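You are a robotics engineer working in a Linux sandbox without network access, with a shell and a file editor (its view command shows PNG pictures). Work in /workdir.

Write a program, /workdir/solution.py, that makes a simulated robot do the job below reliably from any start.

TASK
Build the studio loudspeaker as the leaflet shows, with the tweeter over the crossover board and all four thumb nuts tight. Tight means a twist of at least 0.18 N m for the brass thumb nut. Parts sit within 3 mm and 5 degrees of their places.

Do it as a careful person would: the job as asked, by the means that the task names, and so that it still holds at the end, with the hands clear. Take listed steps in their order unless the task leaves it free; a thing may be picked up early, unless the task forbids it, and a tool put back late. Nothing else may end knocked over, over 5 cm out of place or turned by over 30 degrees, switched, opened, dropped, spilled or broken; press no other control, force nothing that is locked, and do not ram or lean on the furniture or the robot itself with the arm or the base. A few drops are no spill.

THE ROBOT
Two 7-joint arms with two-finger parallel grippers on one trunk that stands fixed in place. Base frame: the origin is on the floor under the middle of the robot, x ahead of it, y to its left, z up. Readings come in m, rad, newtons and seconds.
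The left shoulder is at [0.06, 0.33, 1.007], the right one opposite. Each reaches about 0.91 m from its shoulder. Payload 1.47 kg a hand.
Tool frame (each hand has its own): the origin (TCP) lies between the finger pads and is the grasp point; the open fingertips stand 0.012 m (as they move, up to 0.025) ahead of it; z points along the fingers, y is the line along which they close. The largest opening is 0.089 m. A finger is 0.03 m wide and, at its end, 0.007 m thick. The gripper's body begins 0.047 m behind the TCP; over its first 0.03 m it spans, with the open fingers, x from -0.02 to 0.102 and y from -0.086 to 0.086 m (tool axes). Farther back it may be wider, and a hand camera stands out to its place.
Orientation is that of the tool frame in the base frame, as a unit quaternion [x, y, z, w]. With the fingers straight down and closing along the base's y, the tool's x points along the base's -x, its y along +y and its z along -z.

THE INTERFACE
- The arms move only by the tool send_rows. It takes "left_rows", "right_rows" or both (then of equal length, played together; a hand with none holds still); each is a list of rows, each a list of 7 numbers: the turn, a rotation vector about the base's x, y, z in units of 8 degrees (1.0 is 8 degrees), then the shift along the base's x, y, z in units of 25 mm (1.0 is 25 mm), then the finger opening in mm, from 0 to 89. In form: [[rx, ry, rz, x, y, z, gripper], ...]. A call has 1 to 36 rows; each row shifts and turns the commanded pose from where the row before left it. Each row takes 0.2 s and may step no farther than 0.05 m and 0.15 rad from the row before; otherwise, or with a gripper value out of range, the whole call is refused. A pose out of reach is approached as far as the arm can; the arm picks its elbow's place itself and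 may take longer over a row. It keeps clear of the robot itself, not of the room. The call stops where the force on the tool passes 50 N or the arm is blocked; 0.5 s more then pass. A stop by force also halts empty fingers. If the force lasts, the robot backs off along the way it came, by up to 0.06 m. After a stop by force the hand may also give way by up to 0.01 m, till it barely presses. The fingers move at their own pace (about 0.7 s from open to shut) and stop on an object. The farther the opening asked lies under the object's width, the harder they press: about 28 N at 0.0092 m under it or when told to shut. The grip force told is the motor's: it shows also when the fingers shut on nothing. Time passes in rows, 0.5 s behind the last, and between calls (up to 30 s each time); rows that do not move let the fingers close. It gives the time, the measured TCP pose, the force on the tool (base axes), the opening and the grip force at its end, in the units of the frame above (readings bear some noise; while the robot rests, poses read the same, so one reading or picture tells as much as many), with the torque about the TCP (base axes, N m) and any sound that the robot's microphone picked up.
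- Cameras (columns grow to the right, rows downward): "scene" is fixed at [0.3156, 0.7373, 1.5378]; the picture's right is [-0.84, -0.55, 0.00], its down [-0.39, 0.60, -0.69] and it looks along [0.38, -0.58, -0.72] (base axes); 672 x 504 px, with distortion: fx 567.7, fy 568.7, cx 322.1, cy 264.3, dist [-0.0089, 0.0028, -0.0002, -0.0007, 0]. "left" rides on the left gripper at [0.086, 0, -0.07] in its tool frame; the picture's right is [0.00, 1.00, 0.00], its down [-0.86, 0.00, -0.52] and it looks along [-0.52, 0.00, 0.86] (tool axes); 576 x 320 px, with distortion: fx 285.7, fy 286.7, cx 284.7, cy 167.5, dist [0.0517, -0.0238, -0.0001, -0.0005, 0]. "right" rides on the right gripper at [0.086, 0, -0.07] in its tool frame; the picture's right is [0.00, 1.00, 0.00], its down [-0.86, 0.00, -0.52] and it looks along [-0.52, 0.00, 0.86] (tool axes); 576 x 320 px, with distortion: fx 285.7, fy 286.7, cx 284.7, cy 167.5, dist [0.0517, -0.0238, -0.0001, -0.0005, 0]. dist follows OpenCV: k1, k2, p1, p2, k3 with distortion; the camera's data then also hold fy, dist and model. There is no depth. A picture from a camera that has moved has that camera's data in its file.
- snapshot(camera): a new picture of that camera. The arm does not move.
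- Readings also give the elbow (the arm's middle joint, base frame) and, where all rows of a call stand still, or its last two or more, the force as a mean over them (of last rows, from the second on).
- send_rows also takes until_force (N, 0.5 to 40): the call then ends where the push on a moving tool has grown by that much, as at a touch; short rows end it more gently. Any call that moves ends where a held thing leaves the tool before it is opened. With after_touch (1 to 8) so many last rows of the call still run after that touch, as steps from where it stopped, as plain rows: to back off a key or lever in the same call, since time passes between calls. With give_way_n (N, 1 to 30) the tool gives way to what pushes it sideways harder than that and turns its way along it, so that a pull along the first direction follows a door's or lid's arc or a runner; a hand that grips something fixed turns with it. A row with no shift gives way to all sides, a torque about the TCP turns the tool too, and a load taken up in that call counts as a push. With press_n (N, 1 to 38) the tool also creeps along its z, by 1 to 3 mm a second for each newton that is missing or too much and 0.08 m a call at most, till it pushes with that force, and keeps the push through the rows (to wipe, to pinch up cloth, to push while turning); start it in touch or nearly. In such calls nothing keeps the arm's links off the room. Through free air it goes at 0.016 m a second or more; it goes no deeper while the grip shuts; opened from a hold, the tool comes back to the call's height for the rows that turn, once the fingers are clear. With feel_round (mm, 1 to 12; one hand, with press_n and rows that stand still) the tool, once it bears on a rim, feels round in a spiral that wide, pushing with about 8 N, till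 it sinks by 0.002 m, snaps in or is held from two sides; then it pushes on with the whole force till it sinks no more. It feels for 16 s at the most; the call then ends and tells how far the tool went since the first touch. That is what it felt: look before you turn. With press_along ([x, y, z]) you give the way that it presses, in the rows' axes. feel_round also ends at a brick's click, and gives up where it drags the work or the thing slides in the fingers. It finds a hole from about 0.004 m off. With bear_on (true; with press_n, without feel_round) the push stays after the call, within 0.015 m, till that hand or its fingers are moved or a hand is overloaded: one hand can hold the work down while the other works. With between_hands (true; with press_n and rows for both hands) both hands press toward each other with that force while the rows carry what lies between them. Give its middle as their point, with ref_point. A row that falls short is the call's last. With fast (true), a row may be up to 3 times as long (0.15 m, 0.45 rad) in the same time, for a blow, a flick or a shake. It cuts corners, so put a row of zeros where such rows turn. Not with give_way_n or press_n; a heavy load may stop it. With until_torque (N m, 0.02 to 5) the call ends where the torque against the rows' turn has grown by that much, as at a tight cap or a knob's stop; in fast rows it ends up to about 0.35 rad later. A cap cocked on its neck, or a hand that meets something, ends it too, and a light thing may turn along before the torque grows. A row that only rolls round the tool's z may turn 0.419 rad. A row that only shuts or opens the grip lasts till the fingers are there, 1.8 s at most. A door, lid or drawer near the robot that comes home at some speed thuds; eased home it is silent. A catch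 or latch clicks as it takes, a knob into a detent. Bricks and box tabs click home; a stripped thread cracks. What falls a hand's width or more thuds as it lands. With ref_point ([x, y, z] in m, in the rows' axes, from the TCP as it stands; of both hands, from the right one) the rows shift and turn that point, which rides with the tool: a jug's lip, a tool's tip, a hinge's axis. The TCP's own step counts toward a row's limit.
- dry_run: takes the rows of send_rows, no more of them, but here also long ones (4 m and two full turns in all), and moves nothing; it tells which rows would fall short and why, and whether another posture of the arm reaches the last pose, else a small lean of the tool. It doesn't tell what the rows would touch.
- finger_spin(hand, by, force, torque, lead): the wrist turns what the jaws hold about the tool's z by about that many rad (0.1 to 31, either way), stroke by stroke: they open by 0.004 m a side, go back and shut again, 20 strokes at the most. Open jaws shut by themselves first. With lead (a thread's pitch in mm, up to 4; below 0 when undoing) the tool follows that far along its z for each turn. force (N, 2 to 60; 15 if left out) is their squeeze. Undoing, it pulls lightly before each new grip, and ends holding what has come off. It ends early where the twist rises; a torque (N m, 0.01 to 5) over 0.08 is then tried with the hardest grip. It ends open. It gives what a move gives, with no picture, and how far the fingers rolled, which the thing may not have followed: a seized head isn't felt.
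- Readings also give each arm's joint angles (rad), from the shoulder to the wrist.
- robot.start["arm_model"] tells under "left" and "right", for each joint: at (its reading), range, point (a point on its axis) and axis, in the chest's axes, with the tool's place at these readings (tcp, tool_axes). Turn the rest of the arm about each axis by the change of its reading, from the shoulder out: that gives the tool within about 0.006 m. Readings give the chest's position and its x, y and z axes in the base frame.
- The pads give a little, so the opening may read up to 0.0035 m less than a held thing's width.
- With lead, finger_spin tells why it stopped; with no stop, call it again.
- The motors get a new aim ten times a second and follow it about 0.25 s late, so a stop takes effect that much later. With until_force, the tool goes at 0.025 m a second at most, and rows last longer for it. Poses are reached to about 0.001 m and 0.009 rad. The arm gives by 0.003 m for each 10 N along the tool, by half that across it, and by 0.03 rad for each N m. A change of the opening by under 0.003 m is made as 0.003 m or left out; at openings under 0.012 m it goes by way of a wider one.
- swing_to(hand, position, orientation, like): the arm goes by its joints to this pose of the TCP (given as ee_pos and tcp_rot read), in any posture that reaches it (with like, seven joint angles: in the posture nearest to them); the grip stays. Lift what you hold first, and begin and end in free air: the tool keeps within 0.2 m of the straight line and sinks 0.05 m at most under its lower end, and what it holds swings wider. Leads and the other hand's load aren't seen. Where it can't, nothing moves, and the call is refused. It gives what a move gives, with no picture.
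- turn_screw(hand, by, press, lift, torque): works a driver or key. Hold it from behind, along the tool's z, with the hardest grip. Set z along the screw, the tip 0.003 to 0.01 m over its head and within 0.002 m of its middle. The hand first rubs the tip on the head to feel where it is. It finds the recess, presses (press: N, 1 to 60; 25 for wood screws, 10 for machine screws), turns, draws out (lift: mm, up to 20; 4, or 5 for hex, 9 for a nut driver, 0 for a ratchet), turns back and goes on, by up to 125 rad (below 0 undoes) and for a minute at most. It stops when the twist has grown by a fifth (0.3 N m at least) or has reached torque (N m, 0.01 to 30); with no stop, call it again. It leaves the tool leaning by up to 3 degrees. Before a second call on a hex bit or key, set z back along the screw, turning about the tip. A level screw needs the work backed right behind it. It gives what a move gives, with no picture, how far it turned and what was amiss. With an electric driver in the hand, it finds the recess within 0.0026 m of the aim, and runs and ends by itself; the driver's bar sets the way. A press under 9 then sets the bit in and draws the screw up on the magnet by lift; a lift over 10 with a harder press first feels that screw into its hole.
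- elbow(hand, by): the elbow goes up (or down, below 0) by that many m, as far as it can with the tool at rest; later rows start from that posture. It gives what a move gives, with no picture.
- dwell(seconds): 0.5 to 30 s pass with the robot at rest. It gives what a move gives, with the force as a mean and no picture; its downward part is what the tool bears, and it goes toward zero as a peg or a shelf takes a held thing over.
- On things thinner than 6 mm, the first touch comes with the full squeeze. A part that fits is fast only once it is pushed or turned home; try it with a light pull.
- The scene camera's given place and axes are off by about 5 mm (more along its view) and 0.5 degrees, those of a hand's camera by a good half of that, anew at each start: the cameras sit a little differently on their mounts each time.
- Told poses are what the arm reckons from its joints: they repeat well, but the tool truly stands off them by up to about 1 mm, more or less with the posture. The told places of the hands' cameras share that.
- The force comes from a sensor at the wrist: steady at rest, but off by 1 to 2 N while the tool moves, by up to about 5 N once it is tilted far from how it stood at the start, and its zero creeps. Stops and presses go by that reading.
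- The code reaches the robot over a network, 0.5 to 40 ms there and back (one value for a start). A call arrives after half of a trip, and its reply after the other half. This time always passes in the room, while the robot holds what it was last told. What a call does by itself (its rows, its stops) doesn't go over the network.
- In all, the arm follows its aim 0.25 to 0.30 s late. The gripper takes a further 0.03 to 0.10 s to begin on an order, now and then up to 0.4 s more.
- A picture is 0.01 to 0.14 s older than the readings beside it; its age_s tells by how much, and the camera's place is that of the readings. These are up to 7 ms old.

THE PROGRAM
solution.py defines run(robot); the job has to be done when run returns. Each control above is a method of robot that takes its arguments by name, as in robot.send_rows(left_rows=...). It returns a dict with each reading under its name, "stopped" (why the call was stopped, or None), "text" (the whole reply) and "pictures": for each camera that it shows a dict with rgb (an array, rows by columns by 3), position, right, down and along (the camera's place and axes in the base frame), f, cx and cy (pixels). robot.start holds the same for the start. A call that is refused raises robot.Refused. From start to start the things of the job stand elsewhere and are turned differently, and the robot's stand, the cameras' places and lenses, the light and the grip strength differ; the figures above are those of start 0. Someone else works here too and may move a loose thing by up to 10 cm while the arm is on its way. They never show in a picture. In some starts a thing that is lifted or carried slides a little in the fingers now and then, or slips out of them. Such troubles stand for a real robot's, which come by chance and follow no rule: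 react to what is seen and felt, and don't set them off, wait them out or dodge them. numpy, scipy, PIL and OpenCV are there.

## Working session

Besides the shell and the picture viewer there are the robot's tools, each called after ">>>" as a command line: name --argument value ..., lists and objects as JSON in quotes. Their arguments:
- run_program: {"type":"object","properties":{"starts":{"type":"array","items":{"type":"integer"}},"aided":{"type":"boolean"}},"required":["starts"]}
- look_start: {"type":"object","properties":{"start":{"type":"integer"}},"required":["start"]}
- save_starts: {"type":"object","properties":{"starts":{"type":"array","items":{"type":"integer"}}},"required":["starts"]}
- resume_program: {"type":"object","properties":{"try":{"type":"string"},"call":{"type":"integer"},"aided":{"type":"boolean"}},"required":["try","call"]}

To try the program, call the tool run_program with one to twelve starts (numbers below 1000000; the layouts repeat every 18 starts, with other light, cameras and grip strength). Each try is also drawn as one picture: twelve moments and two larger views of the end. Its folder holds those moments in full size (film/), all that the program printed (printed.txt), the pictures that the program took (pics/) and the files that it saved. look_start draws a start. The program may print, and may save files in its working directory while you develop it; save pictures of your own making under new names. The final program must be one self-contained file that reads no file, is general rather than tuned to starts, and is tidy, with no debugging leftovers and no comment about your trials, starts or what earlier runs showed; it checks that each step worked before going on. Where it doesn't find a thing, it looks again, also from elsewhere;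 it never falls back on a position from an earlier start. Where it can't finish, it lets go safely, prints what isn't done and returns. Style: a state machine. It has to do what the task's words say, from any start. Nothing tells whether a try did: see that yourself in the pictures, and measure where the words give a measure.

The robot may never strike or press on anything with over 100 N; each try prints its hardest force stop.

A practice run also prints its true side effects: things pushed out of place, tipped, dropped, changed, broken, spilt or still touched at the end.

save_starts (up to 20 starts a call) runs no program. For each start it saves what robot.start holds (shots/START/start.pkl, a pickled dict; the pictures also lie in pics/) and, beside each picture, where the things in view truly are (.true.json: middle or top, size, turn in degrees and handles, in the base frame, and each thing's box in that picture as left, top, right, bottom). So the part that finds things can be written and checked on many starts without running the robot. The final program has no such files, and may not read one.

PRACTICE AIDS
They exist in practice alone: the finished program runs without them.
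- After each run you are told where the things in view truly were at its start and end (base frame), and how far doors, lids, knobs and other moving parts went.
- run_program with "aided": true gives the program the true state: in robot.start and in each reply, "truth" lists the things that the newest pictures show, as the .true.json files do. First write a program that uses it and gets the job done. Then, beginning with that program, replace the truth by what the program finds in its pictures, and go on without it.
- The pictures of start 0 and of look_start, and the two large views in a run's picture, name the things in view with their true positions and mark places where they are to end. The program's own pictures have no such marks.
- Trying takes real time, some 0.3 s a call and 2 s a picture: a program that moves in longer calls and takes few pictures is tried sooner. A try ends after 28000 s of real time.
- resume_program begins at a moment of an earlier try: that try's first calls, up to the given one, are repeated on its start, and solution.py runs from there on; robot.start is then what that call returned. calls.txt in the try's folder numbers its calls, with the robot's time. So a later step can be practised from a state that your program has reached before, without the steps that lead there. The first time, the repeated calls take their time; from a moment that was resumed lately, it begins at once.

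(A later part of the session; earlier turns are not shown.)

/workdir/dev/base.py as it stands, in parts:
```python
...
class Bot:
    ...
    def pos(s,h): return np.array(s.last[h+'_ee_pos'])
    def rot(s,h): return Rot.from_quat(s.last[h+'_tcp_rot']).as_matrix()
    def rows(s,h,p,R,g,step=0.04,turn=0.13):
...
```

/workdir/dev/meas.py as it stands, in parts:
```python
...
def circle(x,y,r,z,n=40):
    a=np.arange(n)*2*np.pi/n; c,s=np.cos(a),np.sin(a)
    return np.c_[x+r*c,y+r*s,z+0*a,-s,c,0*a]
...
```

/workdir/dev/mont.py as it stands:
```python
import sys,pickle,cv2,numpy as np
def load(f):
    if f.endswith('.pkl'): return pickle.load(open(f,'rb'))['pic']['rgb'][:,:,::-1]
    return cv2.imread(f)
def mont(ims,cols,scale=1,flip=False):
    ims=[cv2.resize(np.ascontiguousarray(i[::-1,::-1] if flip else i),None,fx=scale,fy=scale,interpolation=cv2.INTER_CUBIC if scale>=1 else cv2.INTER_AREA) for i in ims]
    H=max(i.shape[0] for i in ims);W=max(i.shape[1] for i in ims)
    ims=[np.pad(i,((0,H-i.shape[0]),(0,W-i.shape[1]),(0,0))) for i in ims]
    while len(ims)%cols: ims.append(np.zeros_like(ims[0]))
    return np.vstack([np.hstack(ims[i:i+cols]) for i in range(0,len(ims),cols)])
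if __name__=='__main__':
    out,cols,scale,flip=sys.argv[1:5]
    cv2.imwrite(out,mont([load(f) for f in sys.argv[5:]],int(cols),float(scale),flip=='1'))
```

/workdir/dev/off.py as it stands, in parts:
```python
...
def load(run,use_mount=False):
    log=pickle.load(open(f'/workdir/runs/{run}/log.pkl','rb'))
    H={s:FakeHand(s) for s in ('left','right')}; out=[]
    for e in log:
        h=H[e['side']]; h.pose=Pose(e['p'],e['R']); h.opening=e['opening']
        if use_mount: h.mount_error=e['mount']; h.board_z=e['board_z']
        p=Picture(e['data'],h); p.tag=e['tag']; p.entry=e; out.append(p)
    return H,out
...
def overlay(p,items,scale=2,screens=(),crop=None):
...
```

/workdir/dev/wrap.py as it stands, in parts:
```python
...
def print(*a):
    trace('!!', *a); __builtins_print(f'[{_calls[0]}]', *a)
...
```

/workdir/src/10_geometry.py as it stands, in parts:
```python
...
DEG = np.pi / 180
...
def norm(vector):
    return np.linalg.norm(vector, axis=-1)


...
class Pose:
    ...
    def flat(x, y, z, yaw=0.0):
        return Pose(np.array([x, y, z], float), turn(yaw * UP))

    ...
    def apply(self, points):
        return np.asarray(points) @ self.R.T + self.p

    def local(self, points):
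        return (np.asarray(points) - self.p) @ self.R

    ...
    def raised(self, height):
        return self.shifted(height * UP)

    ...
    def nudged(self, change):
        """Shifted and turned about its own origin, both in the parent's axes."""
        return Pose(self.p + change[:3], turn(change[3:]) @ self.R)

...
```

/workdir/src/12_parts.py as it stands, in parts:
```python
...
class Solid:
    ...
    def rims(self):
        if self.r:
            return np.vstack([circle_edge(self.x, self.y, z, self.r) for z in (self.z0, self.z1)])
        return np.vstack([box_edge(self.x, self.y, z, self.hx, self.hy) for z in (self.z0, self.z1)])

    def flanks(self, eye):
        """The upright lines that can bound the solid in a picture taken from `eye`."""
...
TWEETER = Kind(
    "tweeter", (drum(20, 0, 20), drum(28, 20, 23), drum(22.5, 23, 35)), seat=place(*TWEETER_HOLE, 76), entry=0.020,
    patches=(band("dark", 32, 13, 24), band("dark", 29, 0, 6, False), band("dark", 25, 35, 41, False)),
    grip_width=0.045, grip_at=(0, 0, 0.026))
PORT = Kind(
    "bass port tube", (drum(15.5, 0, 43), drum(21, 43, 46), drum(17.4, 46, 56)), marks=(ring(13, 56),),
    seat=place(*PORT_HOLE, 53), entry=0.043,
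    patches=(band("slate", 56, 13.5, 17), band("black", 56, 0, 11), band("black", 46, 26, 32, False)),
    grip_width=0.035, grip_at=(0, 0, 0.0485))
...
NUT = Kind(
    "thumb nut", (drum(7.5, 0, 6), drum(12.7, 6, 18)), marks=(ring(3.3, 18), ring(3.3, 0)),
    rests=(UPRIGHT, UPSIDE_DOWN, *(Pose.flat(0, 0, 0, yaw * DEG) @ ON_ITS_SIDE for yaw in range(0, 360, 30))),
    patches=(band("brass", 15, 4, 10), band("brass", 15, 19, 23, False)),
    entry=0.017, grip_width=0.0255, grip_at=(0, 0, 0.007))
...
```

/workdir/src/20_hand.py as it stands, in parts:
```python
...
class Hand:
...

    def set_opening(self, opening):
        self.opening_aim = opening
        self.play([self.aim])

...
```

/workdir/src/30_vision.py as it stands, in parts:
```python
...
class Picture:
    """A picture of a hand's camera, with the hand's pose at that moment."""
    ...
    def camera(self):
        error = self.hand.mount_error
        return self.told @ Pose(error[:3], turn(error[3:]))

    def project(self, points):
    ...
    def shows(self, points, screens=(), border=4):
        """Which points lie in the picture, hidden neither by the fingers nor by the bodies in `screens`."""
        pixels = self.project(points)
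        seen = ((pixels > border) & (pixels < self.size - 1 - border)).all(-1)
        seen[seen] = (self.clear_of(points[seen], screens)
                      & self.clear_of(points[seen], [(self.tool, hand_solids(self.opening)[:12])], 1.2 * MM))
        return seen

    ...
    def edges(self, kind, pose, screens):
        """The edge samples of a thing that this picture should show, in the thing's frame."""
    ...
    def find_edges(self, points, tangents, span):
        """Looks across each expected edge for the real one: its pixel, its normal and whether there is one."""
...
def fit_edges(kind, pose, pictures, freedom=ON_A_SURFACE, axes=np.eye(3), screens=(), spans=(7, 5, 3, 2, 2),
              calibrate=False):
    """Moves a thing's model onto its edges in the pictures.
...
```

View /workdir/my/a.png

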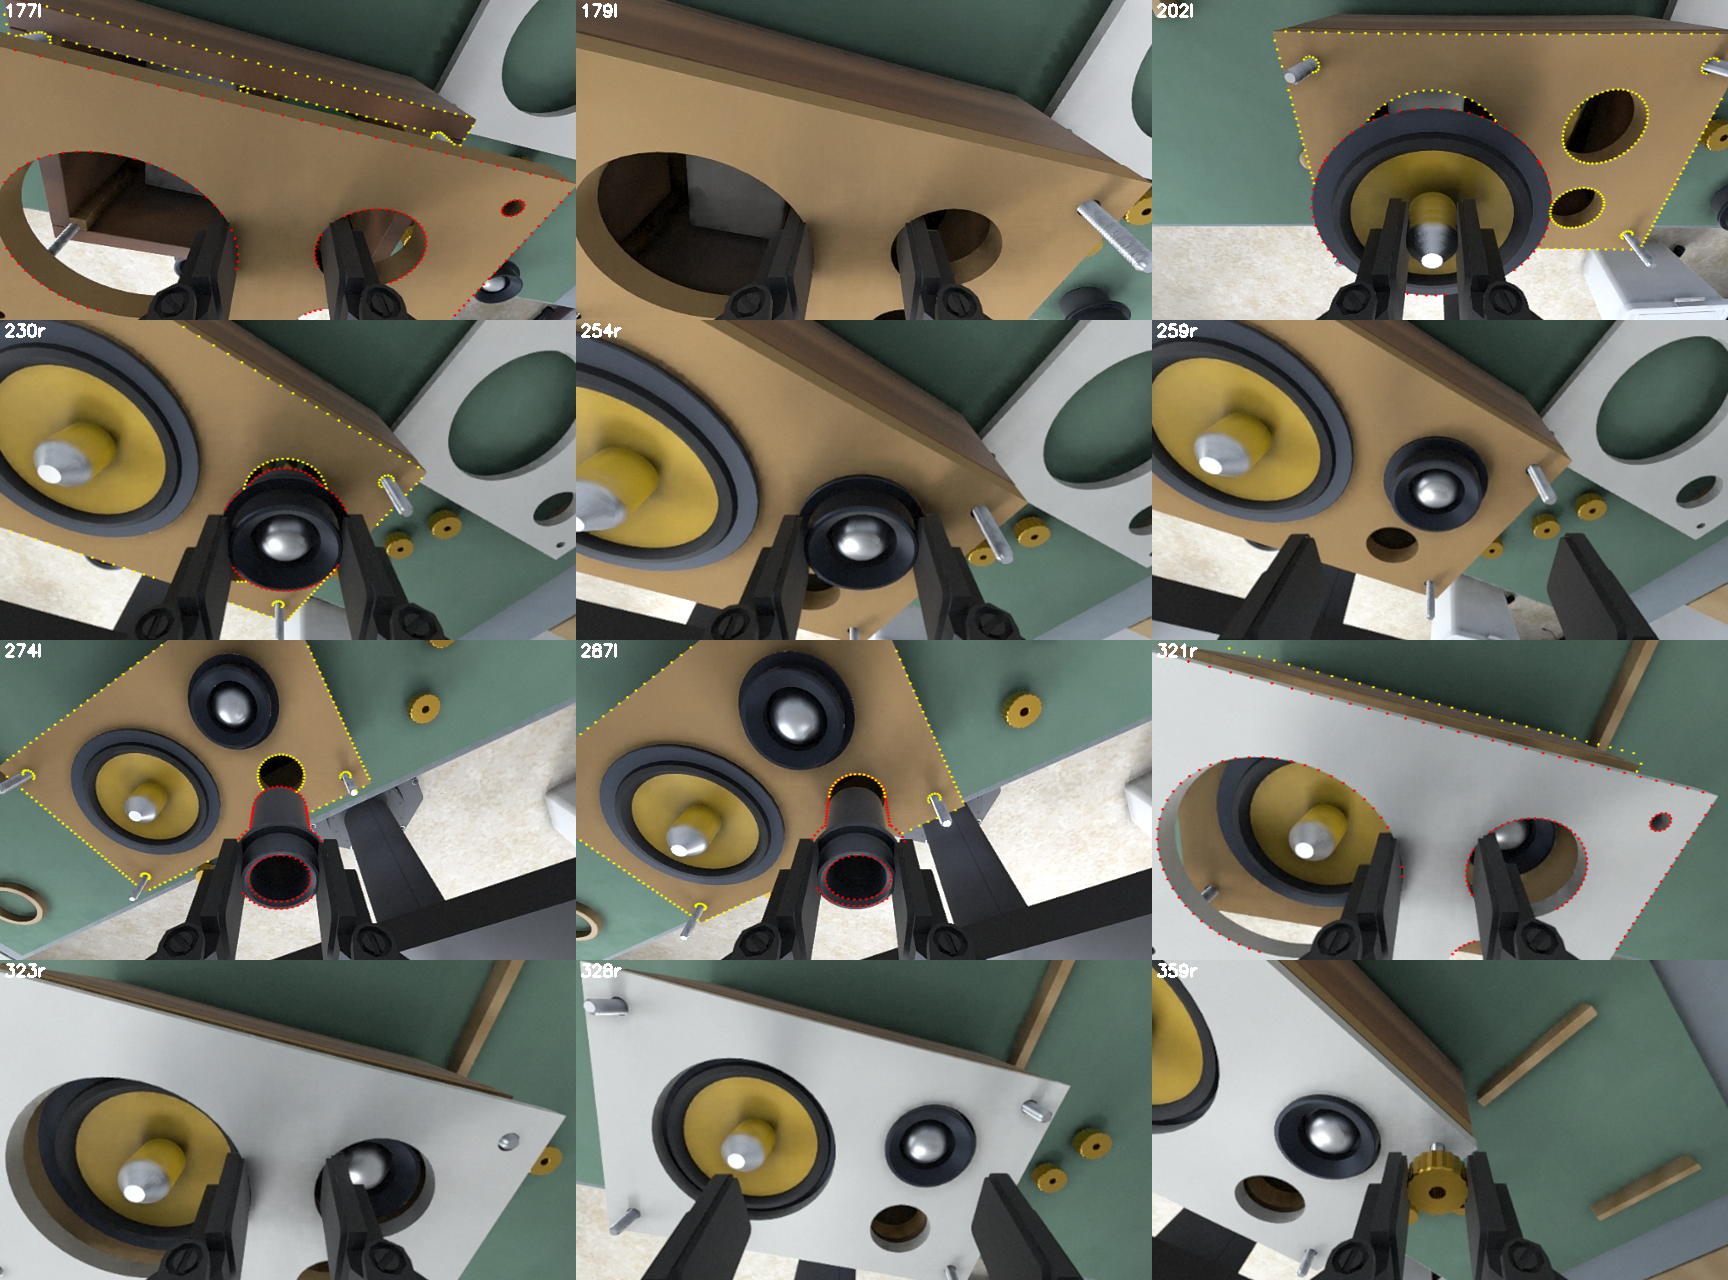

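```bash
cd /workdir && cat >> dev/off.py <<'EOF'
def bytag(P,*tags): return [next(p for p in P if p.tag==t) for t in tags]
def snaps(run,names,hand):
    out=[]
    for nm in names:
        d=pickle.load(open(f'/workdir/runs/{run}/snap_{nm}.pkl','rb')); r=d['rep']; s=hand.side
        hand.pose=Pose(np.array(r[s+'_ee_pos']),Rotation.from_quat(r[s+'_tcp_rot']).as_matrix()); hand.opening=r[s+'_opening']
        p=Picture(d['pic'],hand); p.tag=nm; out.append(p)
    return out
def zoom(p,items,centre,r,size=420,screens=(),gamma=.6):
    im=overlay(p,[],4,crop=(centre,r)); im=(255*(im/255)**gamma).astype(np.uint8)
    c=(p.project(np.array(centre))*4).astype(int)-4*r; k=size/im.shape[0]; im=cv2.resize(im,(size,size),interpolation=cv2.INTER_CUBIC)
    for kind,pose in items:
        s=p.edges(kind,pose,screens)
        for uv in p.project(pose.apply(s[:,:3])): cv2.circle(im,tuple(np.round((((uv+.5)*4-c)*k-.5)*16).astype(int)),12,(0,0,255),-1,cv2.LINE_AA,4)
    return im
def fit_model(make,params,groups,free,rounds=4,sig=2.0):
    """make(**params)->Kind; groups: [[pose,pictures,screens,freedom]]"""
    from scipy.optimize import least_squares
    names=list(free); x0=np.array([params[k] for k in names],float)
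    for it in range(rounds):
        kind=make(**params); M=[]
        for gi,(pose,pics,screens,fr) in enumerate(groups):
            for p in pics:
                s=p.edges(kind,pose,screens)
                if not len(s): continue
                px,ac,fo=p.find_edges(pose.apply(s[:,:3]),s[:,3:]@pose.R.T,[5,4,3,2,2,2][it])
                eye=pose.local(p.camera.p)
                def allp(k):
                    o=k.solids if k.outline is None else k.outline
                    return np.vstack([np.zeros((0,6)),*k.marks,*[e for so in o for e in (so.rims(),so.flanks(eye))]])[:,:3]
                A=allp(kind); idx=np.argmin(norm(s[fo,None,:3]-A[None]),1); J=[]
                for k in names:
                    for d in (.01,-.01):
                        B=allp(make(**{**params,k:params[k]+d}))
                        if B.shape==A.shape: break
                    J.append((B-A)[idx]/d)
                M.append((gi,p,A[idx],np.array(J),px[fo],ac[fo]))
        cur=np.array([params[k] for k in names])
        def res(x):
            d=x[:len(names)]; G=x[len(names):].reshape(-1,6)
            r=[((p.project(groups[gi][0].nudged(G[gi]*groups[gi][3]).apply(A+np.einsum('k,knj->nj',d,J)))-px)*ac).sum(1) for gi,p,A,J,px,ac in M]
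            return np.concatenate(r+[(cur+d-x0)/sig,G.ravel()])
        r=least_squares(res,np.zeros(len(names)+6*len(groups)),loss='soft_l1',f_scale=.3)
        params={**params,**dict(zip(names,cur+r.x[:len(names)]))}
        for g,d in zip(groups,r.x[len(names):].reshape(-1,6)): g[0]=g[0].nudged(d*g[3])
    sd=np.sqrt(np.diag(np.linalg.pinv(r.jac.T@r.jac)))*.5
    print({k:f'{params[k]:.2f}±{e:.2f}' for k,e in zip(names,sd)},'med res',np.median(np.abs(r.fun)).round(2))
    for g in groups: print('   ',g[0].p,round(g[0].yaw/DEG,2))
    return make(**params)
EOF
cat > my/t9.py <<'EOF'
exec(open('/workdir/dev/off.py').read())
H,P=load('011_start0',True); L,R=H['left'],H['right']
A=snaps('004_start0',[f'c{i}' for i in range(21)],L)+snaps('005_start0',[f'r{i}' for i in range(8)],R)
def good(pose,pics,n=10,z=.03):
    c=pose.raised(z).p
    return sorted([p for p in pics if p.shows(c[None],border=45)[0]],key=lambda p:norm(p.camera.p-c))[:n]
if __name__=='__main__':
    ims=[]
    for k,pose,pics in ((TWEETER,Pose.flat(.521,-.198,.753),[p for p in A+P if p.hand is R and (isinstance(p.tag,str) or p.tag<217)]),(PORT,Pose.flat(.501,.099,.751),[p for p in A+P if p.hand is L and (isinstance(p.tag,str) or p.tag<266)]),(NUT,Pose.flat(.597,-.135,.753),[p for p in A+P if p.hand is R])):
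        g=good(pose,pics,4,k.height/2); f=fit_edges(k,pose,g); print([p.tag for p in g],f.quality)
        for p in g: ims.append(zoom(p,[(k,f.pose)],f.pose.raised(k.height/2).p,int(max(k.radius,k.height*.55)*1.35*286/p.camera.local(f.pose.raised(k.height/2).p)[2])))
    cv2.imwrite('my/a.png',mont(ims,4))
EOF
python3 my/t9.py
```

```text
Traceback (most recent call last):
  File "/workdir/my/t9.py", line 3, in <module>
    A=snaps('004_start0',[f'c{i}' for i in range(21)],L)+snaps('005_start0',[f'r{i}' for i in range(8)],R)
      ~~~~~^^^^^^^^^^^^^^^^^^^^^^^^^^^^^^^^^^^^^^^^^^^^^
  File "<string>", line 46, in snaps
KeyError: 'left_ee_pos'
```

View /workdir/my/a.png

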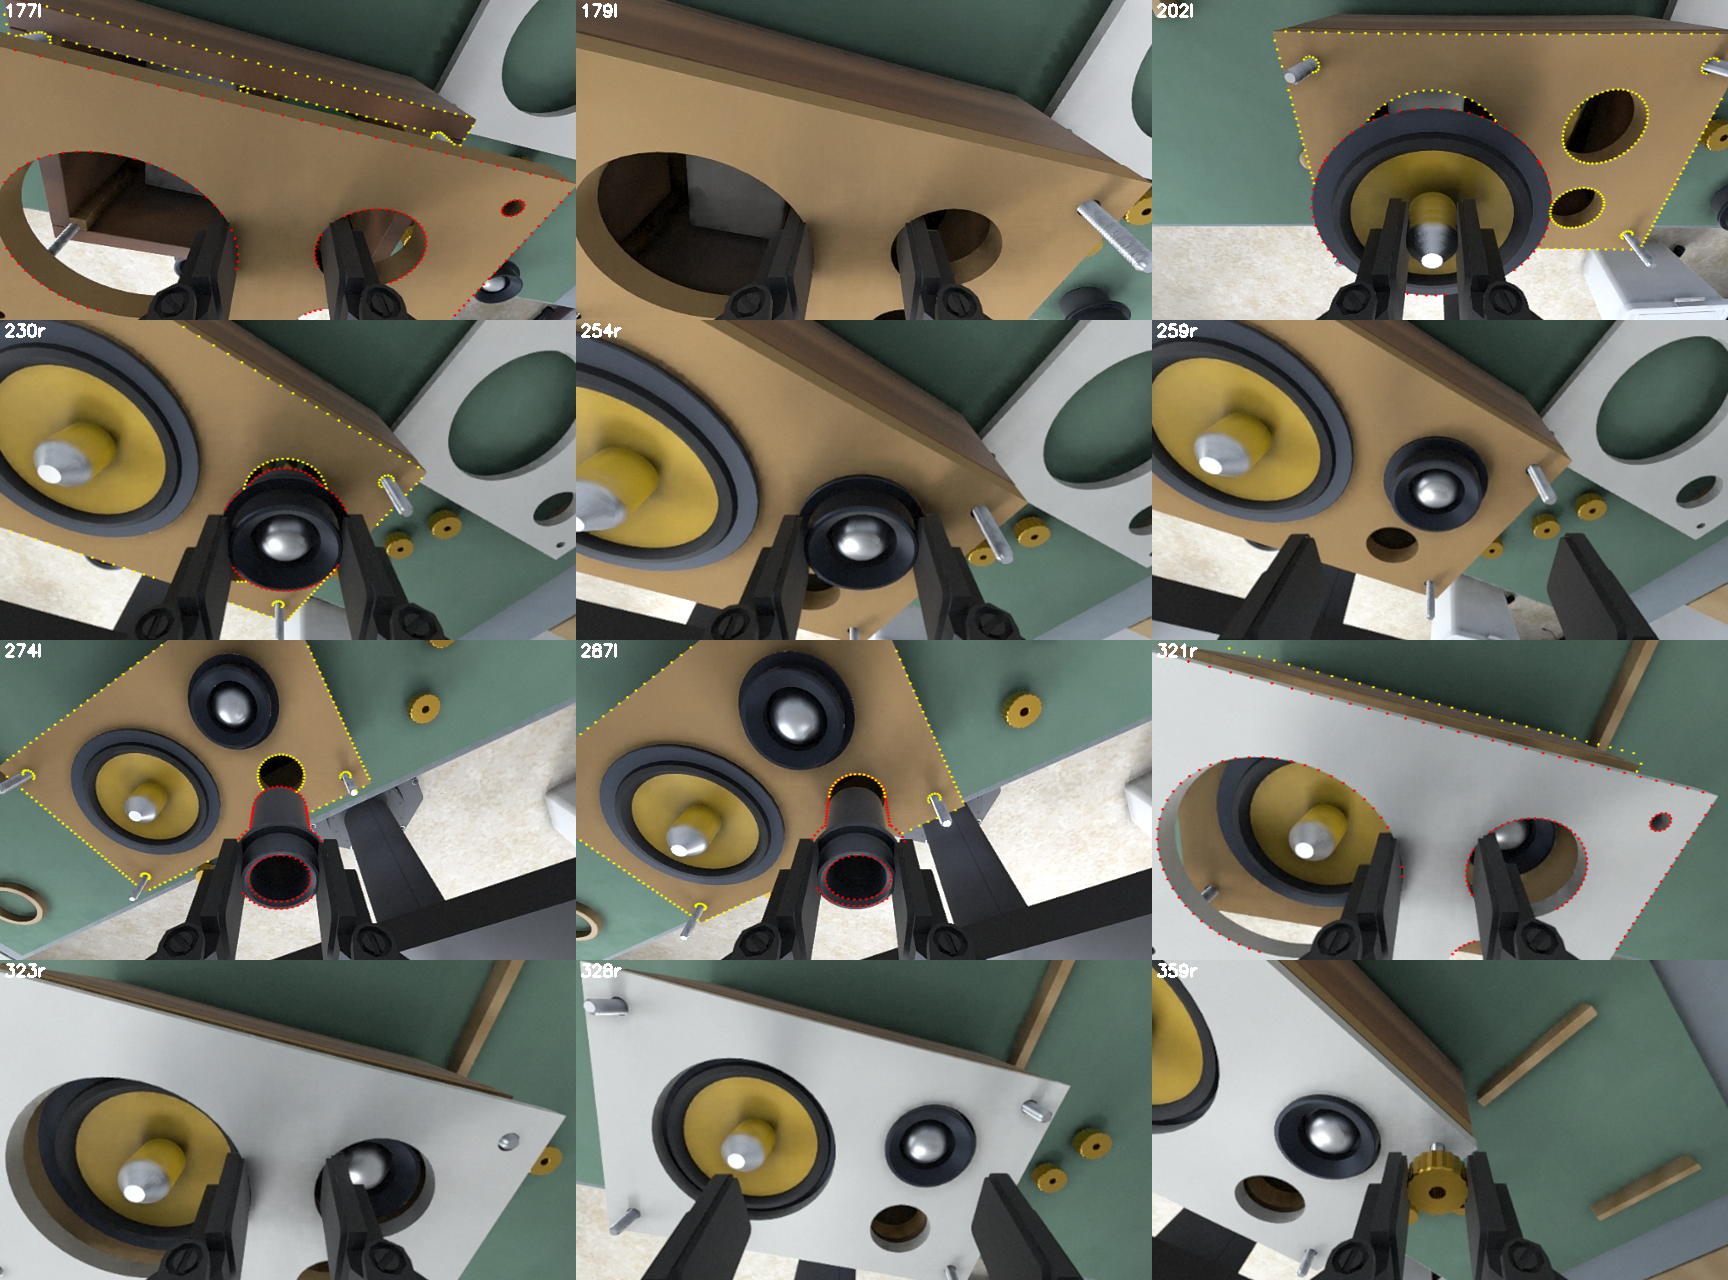

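```bash
cd /workdir; ls; wc -l src/*.py dev/*.py; ls runs
```

```text
build.py
dev
my
pics
runs
shots
solution.py
src
start0
  100 src/10_geometry.py
  267 src/12_parts.py
  159 src/20_hand.py
  234 src/30_vision.py
  109 src/40_bench.py
  224 src/50_plan.py
  319 src/60_job.py
   80 dev/base.py
   15 dev/explore1.py
   29 dev/explore2.py
   21 dev/explore3.py
   23 dev/explore4.py
   26 dev/gather.py
   23 dev/gather2.py
   20 dev/gather3.py
    9 dev/log.py
   49 dev/meas.py
   13 dev/mont.py
   89 dev/off.py
   12 dev/show.py
   48 dev/trace.py
   37 dev/wrap.py
 1906 total
002_start0
003_start0
004_start0
005_start0
006_start17
006_start2
006_start6
006_start8
007_start6
007_start8
008_start0
008_start1
008_start10
008_start12
008_start15
008_start2
008_start6
008_start7
008_start8
009_start0
010_start0
011_start0
```

```bash
cd /workdir; cat src/00* src/10_geometry.py src/12_parts.py
```

```text
from dataclasses import dataclass, replace
from enum import Enum, auto
from functools import lru_cache

import cv2
import numpy as np
from scipy.spatial.transform import Rotation

MM = 0.001
DEG = np.pi / 180
UP = np.array([0.0, 0.0, 1.0])


class Trouble(Exception):
    """A step did not work out; the state machine decides what follows."""


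# ------------------------------------------------------------------ geometry

def turn(vector):
    return Rotation.from_rotvec(vector).as_matrix()


def turn_vector(matrix):
    return Rotation.from_matrix(matrix).as_rotvec()


def wrap(angle, period=2 * np.pi):
    return (angle + period / 2) % period - period / 2


def bearing(vector):
    return np.arctan2(vector[1], vector[0])


def level(angle):
    return np.array([np.cos(angle), np.sin(angle), 0.0])


def norm(vector):
    return np.linalg.norm(vector, axis=-1)


@dataclass(frozen=True, eq=False)
class Pose:
    p: np.ndarray
    R: np.ndarray

    @staticmethod
    def flat(x, y, z, yaw=0.0):
        return Pose(np.array([x, y, z], float), turn(yaw * UP))

    def __matmul__(self, other):
        return Pose(self.p + self.R @ other.p, self.R @ other.R)

    def inverse(self):
        return Pose(-self.R.T @ self.p, self.R.T)

    def apply(self, points):
        return np.asarray(points) @ self.R.T + self.p

    def local(self, points):
        return (np.asarray(points) - self.p) @ self.R

    def shifted(self, shift):
        return Pose(self.p + shift, self.R)

    def raised(self, height):
        return self.shifted(height * UP)

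    def at_height(self, z):
        return self.raised(z - self.p[2])

    def nudged(self, change):
        """Shifted and turned about its own origin, both in the parent's axes."""
        return Pose(self.p + change[:3], turn(change[3:]) @ self.R)

    @property
    def yaw(self):
        return bearing(self.R[:, 0])

    @property
    def tilt(self):
        return np.arccos(np.clip(self.R[2, 2], -1, 1))


UPRIGHT = Pose.flat(0, 0, 0)
FINGERS_DOWN = np.diag([1.0, -1.0, -1.0])


def attitude(heading, lean=0.0, toward=0.0):
    """Tool axes with the camera on the side `heading` and the fingers leaning `toward`."""
    return turn(lean * level(toward - np.pi / 2)) @ turn(heading * UP) @ FINGERS_DOWN


def split_attitude(R):
    """The heading and the lean (as a turn vector) that make up these tool axes."""
    axis = np.cross(-UP, R[:, 2])
    lean = axis / max(norm(axis), 1e-9) * np.arctan2(norm(axis), -R[2, 2])
    return bearing((turn(-lean) @ R)[:, 0]), lean


# ------------------------------------------------------------ shapes of things

@dataclass(frozen=True)
class Solid:
    """An upright box (half sizes hx, hy) or cylinder (radius r), in metres."""
    x: float
    y: float
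    z0: float
    z1: float
    hx: float = 0.0
    hy: float = 0.0
    r: float = 0.0

    def side_distance(self, points):
        out = np.abs(points[..., :2] - (self.x, self.y)) - (self.hx, self.hy)
        return norm(np.maximum(out, 0)) + np.minimum(out.max(-1), 0) - self.r

    def distance(self, points):
        """Signed distance to the solid with all that lies under it."""
        side, over = self.side_distance(points), points[..., 2] - self.z1
        return np.hypot(np.maximum(side, 0), np.maximum(over, 0)) + np.minimum(np.maximum(side, over), 0)

    def crossing(self, eye, points, grow):
        """Where each sight line enters and leaves the solid: 0 is the eye and 1 the point."""
        start, way = eye - (self.x, self.y, (self.z0 + self.z1) / 2), points - eye + 1e-12
        half = np.array([self.hx + self.r, self.hy + self.r, (self.z1 - self.z0) / 2]) + grow
        bounds = np.stack([(-half - start) / way, (half - start) / way])
        enter, leave = bounds.min(0).max(-1), bounds.max(0).min(-1)
        if self.r:
            square = (way[..., :2] ** 2).sum(-1)
            middle = -(way[..., :2] @ start[:2]) / square
            spread = np.sqrt(np.maximum(middle ** 2 - (start[:2] @ start[:2] - half[0] ** 2) / square, 0))
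            enter, leave = np.maximum(enter, middle - spread), np.minimum(leave, middle + spread)
        return enter, leave

    def rims(self):
        if self.r:
            return np.vstack([circle_edge(self.x, self.y, z, self.r) for z in (self.z0, self.z1)])
        return np.vstack([box_edge(self.x, self.y, z, self.hx, self.hy) for z in (self.z0, self.z1)])

    def flanks(self, eye):
        """The upright lines that can bound the solid in a picture taken from `eye`."""
        if self.r:
            sight = eye[:2] - (self.x, self.y)
            aside = np.arccos(min(self.r / norm(sight), 1.0))
            feet = [self.r * level(bearing(sight) + s * aside)[:2] for s in (-1, 1)]
        else:
            feet = [(a * self.hx, b * self.hy) for a in (-1, 1) for b in (-1, 1)]
        return np.vstack([line_edge((self.x + x, self.y + y, self.z0), (self.x + x, self.y + y, self.z1))
                          for x, y in feet])

    def skin(self, spacing=6 * MM):
        """Points all over the solid's surface."""
        if self.r:
            heights = np.linspace(self.z0, self.z1, 2 + int((self.z1 - self.z0) / spacing))
            return np.vstack([circle_edge(self.x, self.y, z, self.r)[:, :3] for z in heights])
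        spans = [(self.x - self.hx, self.x + self.hx), (self.y - self.hy, self.y + self.hy), (self.z0, self.z1)]
        grid = np.stack(np.meshgrid(*[np.linspace(a, b, 2 + int((b - a) / spacing)) for a, b in spans]), -1)
        outer = np.ones(grid.shape[:3], bool)
        outer[1:-1, 1:-1, 1:-1] = False
        return grid[outer]


def line_edge(a, b):
    """Edge samples: rows of point and tangent."""
    a, b = np.array(a), np.array(b)
    count = int(np.clip(norm(b - a) / (2.5 * MM), 1, 36))
    along = (np.arange(count)[:, None] + 1) / (count + 1)
    return np.hstack([a + along * (b - a), np.tile((b - a) / norm(b - a), (count, 1))])


def circle_edge(x, y, z, r):
    angle = np.linspace(0, 2 * np.pi, int(np.clip(r / (0.4 * MM), 14, 64)), endpoint=False)
    cos, sin = np.cos(angle), np.sin(angle)
    return np.stack([x + r * cos, y + r * sin, z + 0 * cos, -sin, cos, 0 * cos], 1)


def box_edge(x, y, z, hx, hy):
    corners = [(x - hx, y - hy, z), (x + hx, y - hy, z), (x + hx, y + hy, z), (x - hx, y + hy, z)]
    return np.vstack([line_edge(corners[i - 1], corners[i]) for i in range(4)])


# The five helpers below take millimetres.

def drum(r, z0, z1, x=0, y=0):
    return Solid(x * MM, y * MM, z0 * MM, z1 * MM, r=r * MM)


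def slab(hx, hy, z0, z1, x=0, y=0):
    return Solid(x * MM, y * MM, z0 * MM, z1 * MM, hx * MM, hy * MM)


def ring(r, z, x=0, y=0):
    return circle_edge(x * MM, y * MM, z * MM, r * MM)


def frame(hx, hy, z, x=0, y=0):
    return box_edge(x * MM, y * MM, z * MM, hx * MM, hy * MM)


def place(x, y, z):
    return Pose.flat(x * MM, y * MM, z * MM)


@dataclass(frozen=True)
class Patch:
    """A region of a thing, at one height, that has a colour or lacks it."""
    colour: str
    z: float
    inside: tuple
    outside: tuple = ()
    present: bool = True


@dataclass(frozen=True, eq=False)
class Kind:
    """A sort of thing. Its origin is the middle of its foot."""
    name: str
    solids: tuple
    marks: tuple = ()            # sharp edges on its faces
    outline: tuple = None        # the solids whose outline is fitted too, if not all of them
    patches: tuple = ()
    symmetry: float = 0.0        # the turn after which it looks the same; 0 for round things
    rests: tuple = (UPRIGHT,)    # the ways in which it can lie on a level surface
    seat: Pose = None            # its place in the cabinet
    entry: float = 0.0           # how far over its place it can first touch
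    grip_width: float = 0.0
    grip_at: tuple = (0, 0, 0)   # the middle between the fingertips
    grip_headings: tuple = ()    # the ways that the hand may face on it; none for any
    grip_play: float = 0.016     # how much wider the fingers come in
    squeeze: float = 0.012       # how far under its width the fingers are sent

    @property
    def height(self):
        return max(s.z1 for s in self.solids)

    @property
    def radius(self):
        return max(np.hypot(abs(s.x) + s.hx, abs(s.y) + s.hy) + s.r for s in self.solids)

    @property
    def middle(self):
        """The point on its axis at the height of the fingers' pads."""
        return UP * (self.grip_at[2] + PAD_DEPTH)


STUDS = [(x, y) for x in (56, -56) for y in (96, -96)]
WOOFER_HOLE, TWEETER_HOLE, PORT_HOLE = (0, 38), (23, -56), (-33, -56)
BRIDGE = np.subtract(TWEETER_HOLE, WOOFER_HOLE)
FINGER_HALF_WIDTH, PAD_DEPTH = 15, 5 * MM


def plate_kind(name, colour, thickness, radii, z):
    """A plate is held by the bridge between its woofer and tweeter holes, which is near its middle."""
    holes = list(zip(radii, (WOOFER_HOLE, TWEETER_HOLE, PORT_HOLE)))
    near, far = (np.sqrt(r ** 2 - FINGER_HALF_WIDTH ** 2) for r in radii[:2])
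    width = norm(BRIDGE) - near - far
    x, y = WOOFER_HOLE + BRIDGE / norm(BRIDGE) * (near + width / 2)
    top = thickness * MM
    return Kind(
        name, (slab(70, 110, 0, thickness),), outline=(), symmetry=2 * np.pi,
        marks=(frame(70, 110, thickness), *(ring(r, thickness, *at) for r, at in holes),
               *(ring(3.6, thickness, *at) for at in STUDS)),
        patches=(Patch(colour, top, (slab(67, 107, 0, 0),), tuple(drum(r + 3, 0, 0, *at) for r, at in holes)),
                 Patch(colour, top, tuple(drum(r - 5, 0, 0, *at) for r, at in holes[:1]), present=False),
                 Patch(colour, top, tuple(drum(r - 8, 0, 0, *at) for r, at in holes[1:]), present=False),
                 Patch(colour, top, (slab(82, 122, 0, 0),), (slab(75, 115, 0, 0),), present=False)),
        seat=place(0, 0, z), entry=(124 - z) * MM,
        grip_width=width * MM, grip_at=(x * MM, y * MM, -2 * MM), grip_play=0.006,
        grip_headings=(bearing(BRIDGE) + np.pi / 2, bearing(BRIDGE) - np.pi / 2))


def band(colour, z, inner, outer, present=True):
    return Patch(colour, z * MM, (drum(outer, 0, 0),), (drum(inner, 0, 0),) if inner else (), present)


KIT_BOARD = Kind(
    "kit board", marks=(frame(175, 450, 0),), outline=(), symmetry=np.pi,
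    solids=(slab(175, 450, -12, 0), drum(11, 0, 14, -92, 110), drum(39, 0, 9, -90, 340),
            slab(60, 100, 0, 8, 80, 275), slab(60, 100, 0, 8, 80, -275)),
    patches=(Patch("board", 0, (slab(170, 445, 0, 0),), (slab(200, 395, 0, 0, x=190),)),
             Patch("board", 0, (slab(195, 470, 0, 0),), (slab(180, 455, 0, 0),), present=False)))
TABLE = slab(2000, 2000, -40, -12)
STUD_SOLIDS = tuple(drum(3, 84, 124, *at) for at in STUDS)
CABINET = Kind(
    "cabinet", symmetry=np.pi, rests=(UPRIGHT, Pose.flat(0, 0, 0, np.pi)), outline=STUD_SOLIDS,
    solids=(slab(70, 110, 0, 12), *(slab(6, 110, 0, 84, x=x) for x in (-64, 64)),
            *(slab(70, 6, 0, 84, y=y) for y in (-104, 104)), *STUD_SOLIDS,
            *(slab(5, 5, 0, 83, x, y) for x in (-53, 53) for y in (-93, 93))),
    marks=(frame(70, 110, 84), frame(58, 98, 84), frame(55, 34.5, 18, y=44), frame(51, 29.5, 18, y=44)),
    patches=(Patch("wood", 0.084, (slab(68, 108, 0, 0),), (slab(50, 90, 0, 0),)),
             Patch("wood", 0.084, (slab(82, 122, 0, 0),), (slab(72, 112, 0, 0),), present=False)),
    grip_width=0.012, grip_at=(-0.064, 0, 0.058), grip_headings=(np.pi / 2, -np.pi / 2), grip_play=0.02)
BLOCK = Kind(
    "damping block", (slab(50, 28, 1.2, 28.8), slab(48.8, 26.8, 0, 30)), symmetry=np.pi,
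    seat=place(0, 44, 12), entry=0.007,
    patches=(Patch("white", 0.030, (slab(47, 25, 0, 0),)),
             Patch("white", 0.030, (slab(62, 40, 0, 0),), (slab(53, 31, 0, 0),), present=False)),
    grip_width=0.056, grip_at=(0, 0, 0.018), grip_headings=(0, np.pi))
CAPACITORS = tuple(slab(19.5, 4.5, 2, 11, y=y) for y in (-24.5, 24.5))
CROSSOVER = Kind(
    "crossover board", (slab(43, 32, 0, 2), drum(17, 2, 34), *CAPACITORS), symmetry=np.pi,
    seat=place(0, -52, 12), entry=0.012,
    marks=(ring(3.2, 2, x=34), ring(3.2, 2, x=-34), ring(17, 34)),
    patches=(Patch("circuit", 0.002, tuple(slab(8, 28, 0, 0, x=x) for x in (-32, 32))),
             Patch("brass", 0.010, CAPACITORS), band("dark", 34, 0, 13)),
    grip_width=0.034, grip_at=(0, 0, 0.019))
BAFFLE = plate_kind("baffle board", "wood", 12, (44.3, 21.7, 16.7), 84)
FACE_PLATE = plate_kind("face plate", "white", 8, (46.8, 24, 18), 99)
WOOFER = Kind(
    "woofer", (drum(30, 0, 14), drum(43.5, 31, 40), drum(52, 40, 43), drum(10, 30, 55), drum(4, 55, 64)),
    marks=(ring(36, 42),), seat=place(*WOOFER_HOLE, 56), entry=0.040,
    patches=(band("brass", 40, 22, 33), band("dark", 43, 39, 50)),
    grip_width=0.020, grip_at=(0, 0, 0.044))
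TWEETER = Kind(
    "tweeter", (drum(20, 0, 20), drum(28, 20, 23), drum(22.5, 23, 35)), seat=place(*TWEETER_HOLE, 76), entry=0.020,
    patches=(band("dark", 32, 13, 24), band("dark", 29, 0, 6, False), band("dark", 25, 35, 41, False)),
    grip_width=0.045, grip_at=(0, 0, 0.026))
PORT = Kind(
    "bass port tube", (drum(15.5, 0, 43), drum(21, 43, 46), drum(17.4, 46, 56)), marks=(ring(13, 56),),
    seat=place(*PORT_HOLE, 53), entry=0.043,
    patches=(band("slate", 56, 13.5, 17), band("black", 56, 0, 11), band("black", 46, 26, 32, False)),
    grip_width=0.035, grip_at=(0, 0, 0.0485))
ON_ITS_SIDE = Pose(np.array([-12, 0, 12.7]) * MM, turn((0, np.pi / 2, 0)))
UPSIDE_DOWN = Pose(18 * MM * UP, turn((0, np.pi, 0)))
NUT = Kind(
    "thumb nut", (drum(7.5, 0, 6), drum(12.7, 6, 18)), marks=(ring(3.3, 18), ring(3.3, 0)),
    rests=(UPRIGHT, UPSIDE_DOWN, *(Pose.flat(0, 0, 0, yaw * DEG) @ ON_ITS_SIDE for yaw in range(0, 360, 30))),
    patches=(band("brass", 15, 4, 10), band("brass", 15, 19, 23, False)),
    entry=0.017, grip_width=0.0255, grip_at=(0, 0, 0.007))
NUT_SEATS = [place(*at, 107) for at in STUDS]
LEAFLET_ORDER = (BLOCK, CROSSOVER, BAFFLE, WOOFER, TWEETER, PORT, FACE_PLATE, NUT, NUT, NUT, NUT)


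@dataclass(eq=False)
class Thing:
    kind: Kind
    pose: Pose = None            # None while it is not known where it lies
    seat: Pose = None            # where it sits in the cabinet, once it does

    @property
    def middle(self):
        return self.pose.apply(self.kind.middle)

    def covers(self, point):
        pose, solids = self.body()
        return any(solid.side_distance(pose.local(point)) < 0 for solid in solids)

    def body(self):
        """A pose with upright solids that hold the thing."""
        if self.pose.tilt < 20 * DEG:
            return self.pose, self.kind.solids
        size = max(self.kind.radius, self.kind.height / 2) / MM
        return Pose.flat(*self.pose.apply(UP * self.kind.height / 2)), (drum(1.2 * size, -size, size),)


def hand_solids(opening):
    """The gripper with its camera as boxes in the tool frame, the fingers first."""
    half, tip = opening / 2 / MM, tip_ahead(opening) / MM
    steps = [(10, 7, 5, 0), (15, 7, 17, 5), (15, 12, 40, 17), (12, 18, 47, 40), (12, 26, 53, 47),
             (12, 32, 64, 53), (10, 41, 85, 64)]
    fingers = [slab(hx, thick / 2, tip - back, tip - front, y=side * (half + thick / 2))
               for hx, thick, back, front in steps for side in (-1, 1)]
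    return (*fingers, slab(20, 46, -77, -47), slab(38, 56, -150, -77),
            slab(16, 18, -90, -52, x=86), slab(25, 25, -145, -95, x=-45))cat: 'src/00*': No such file or directory
```

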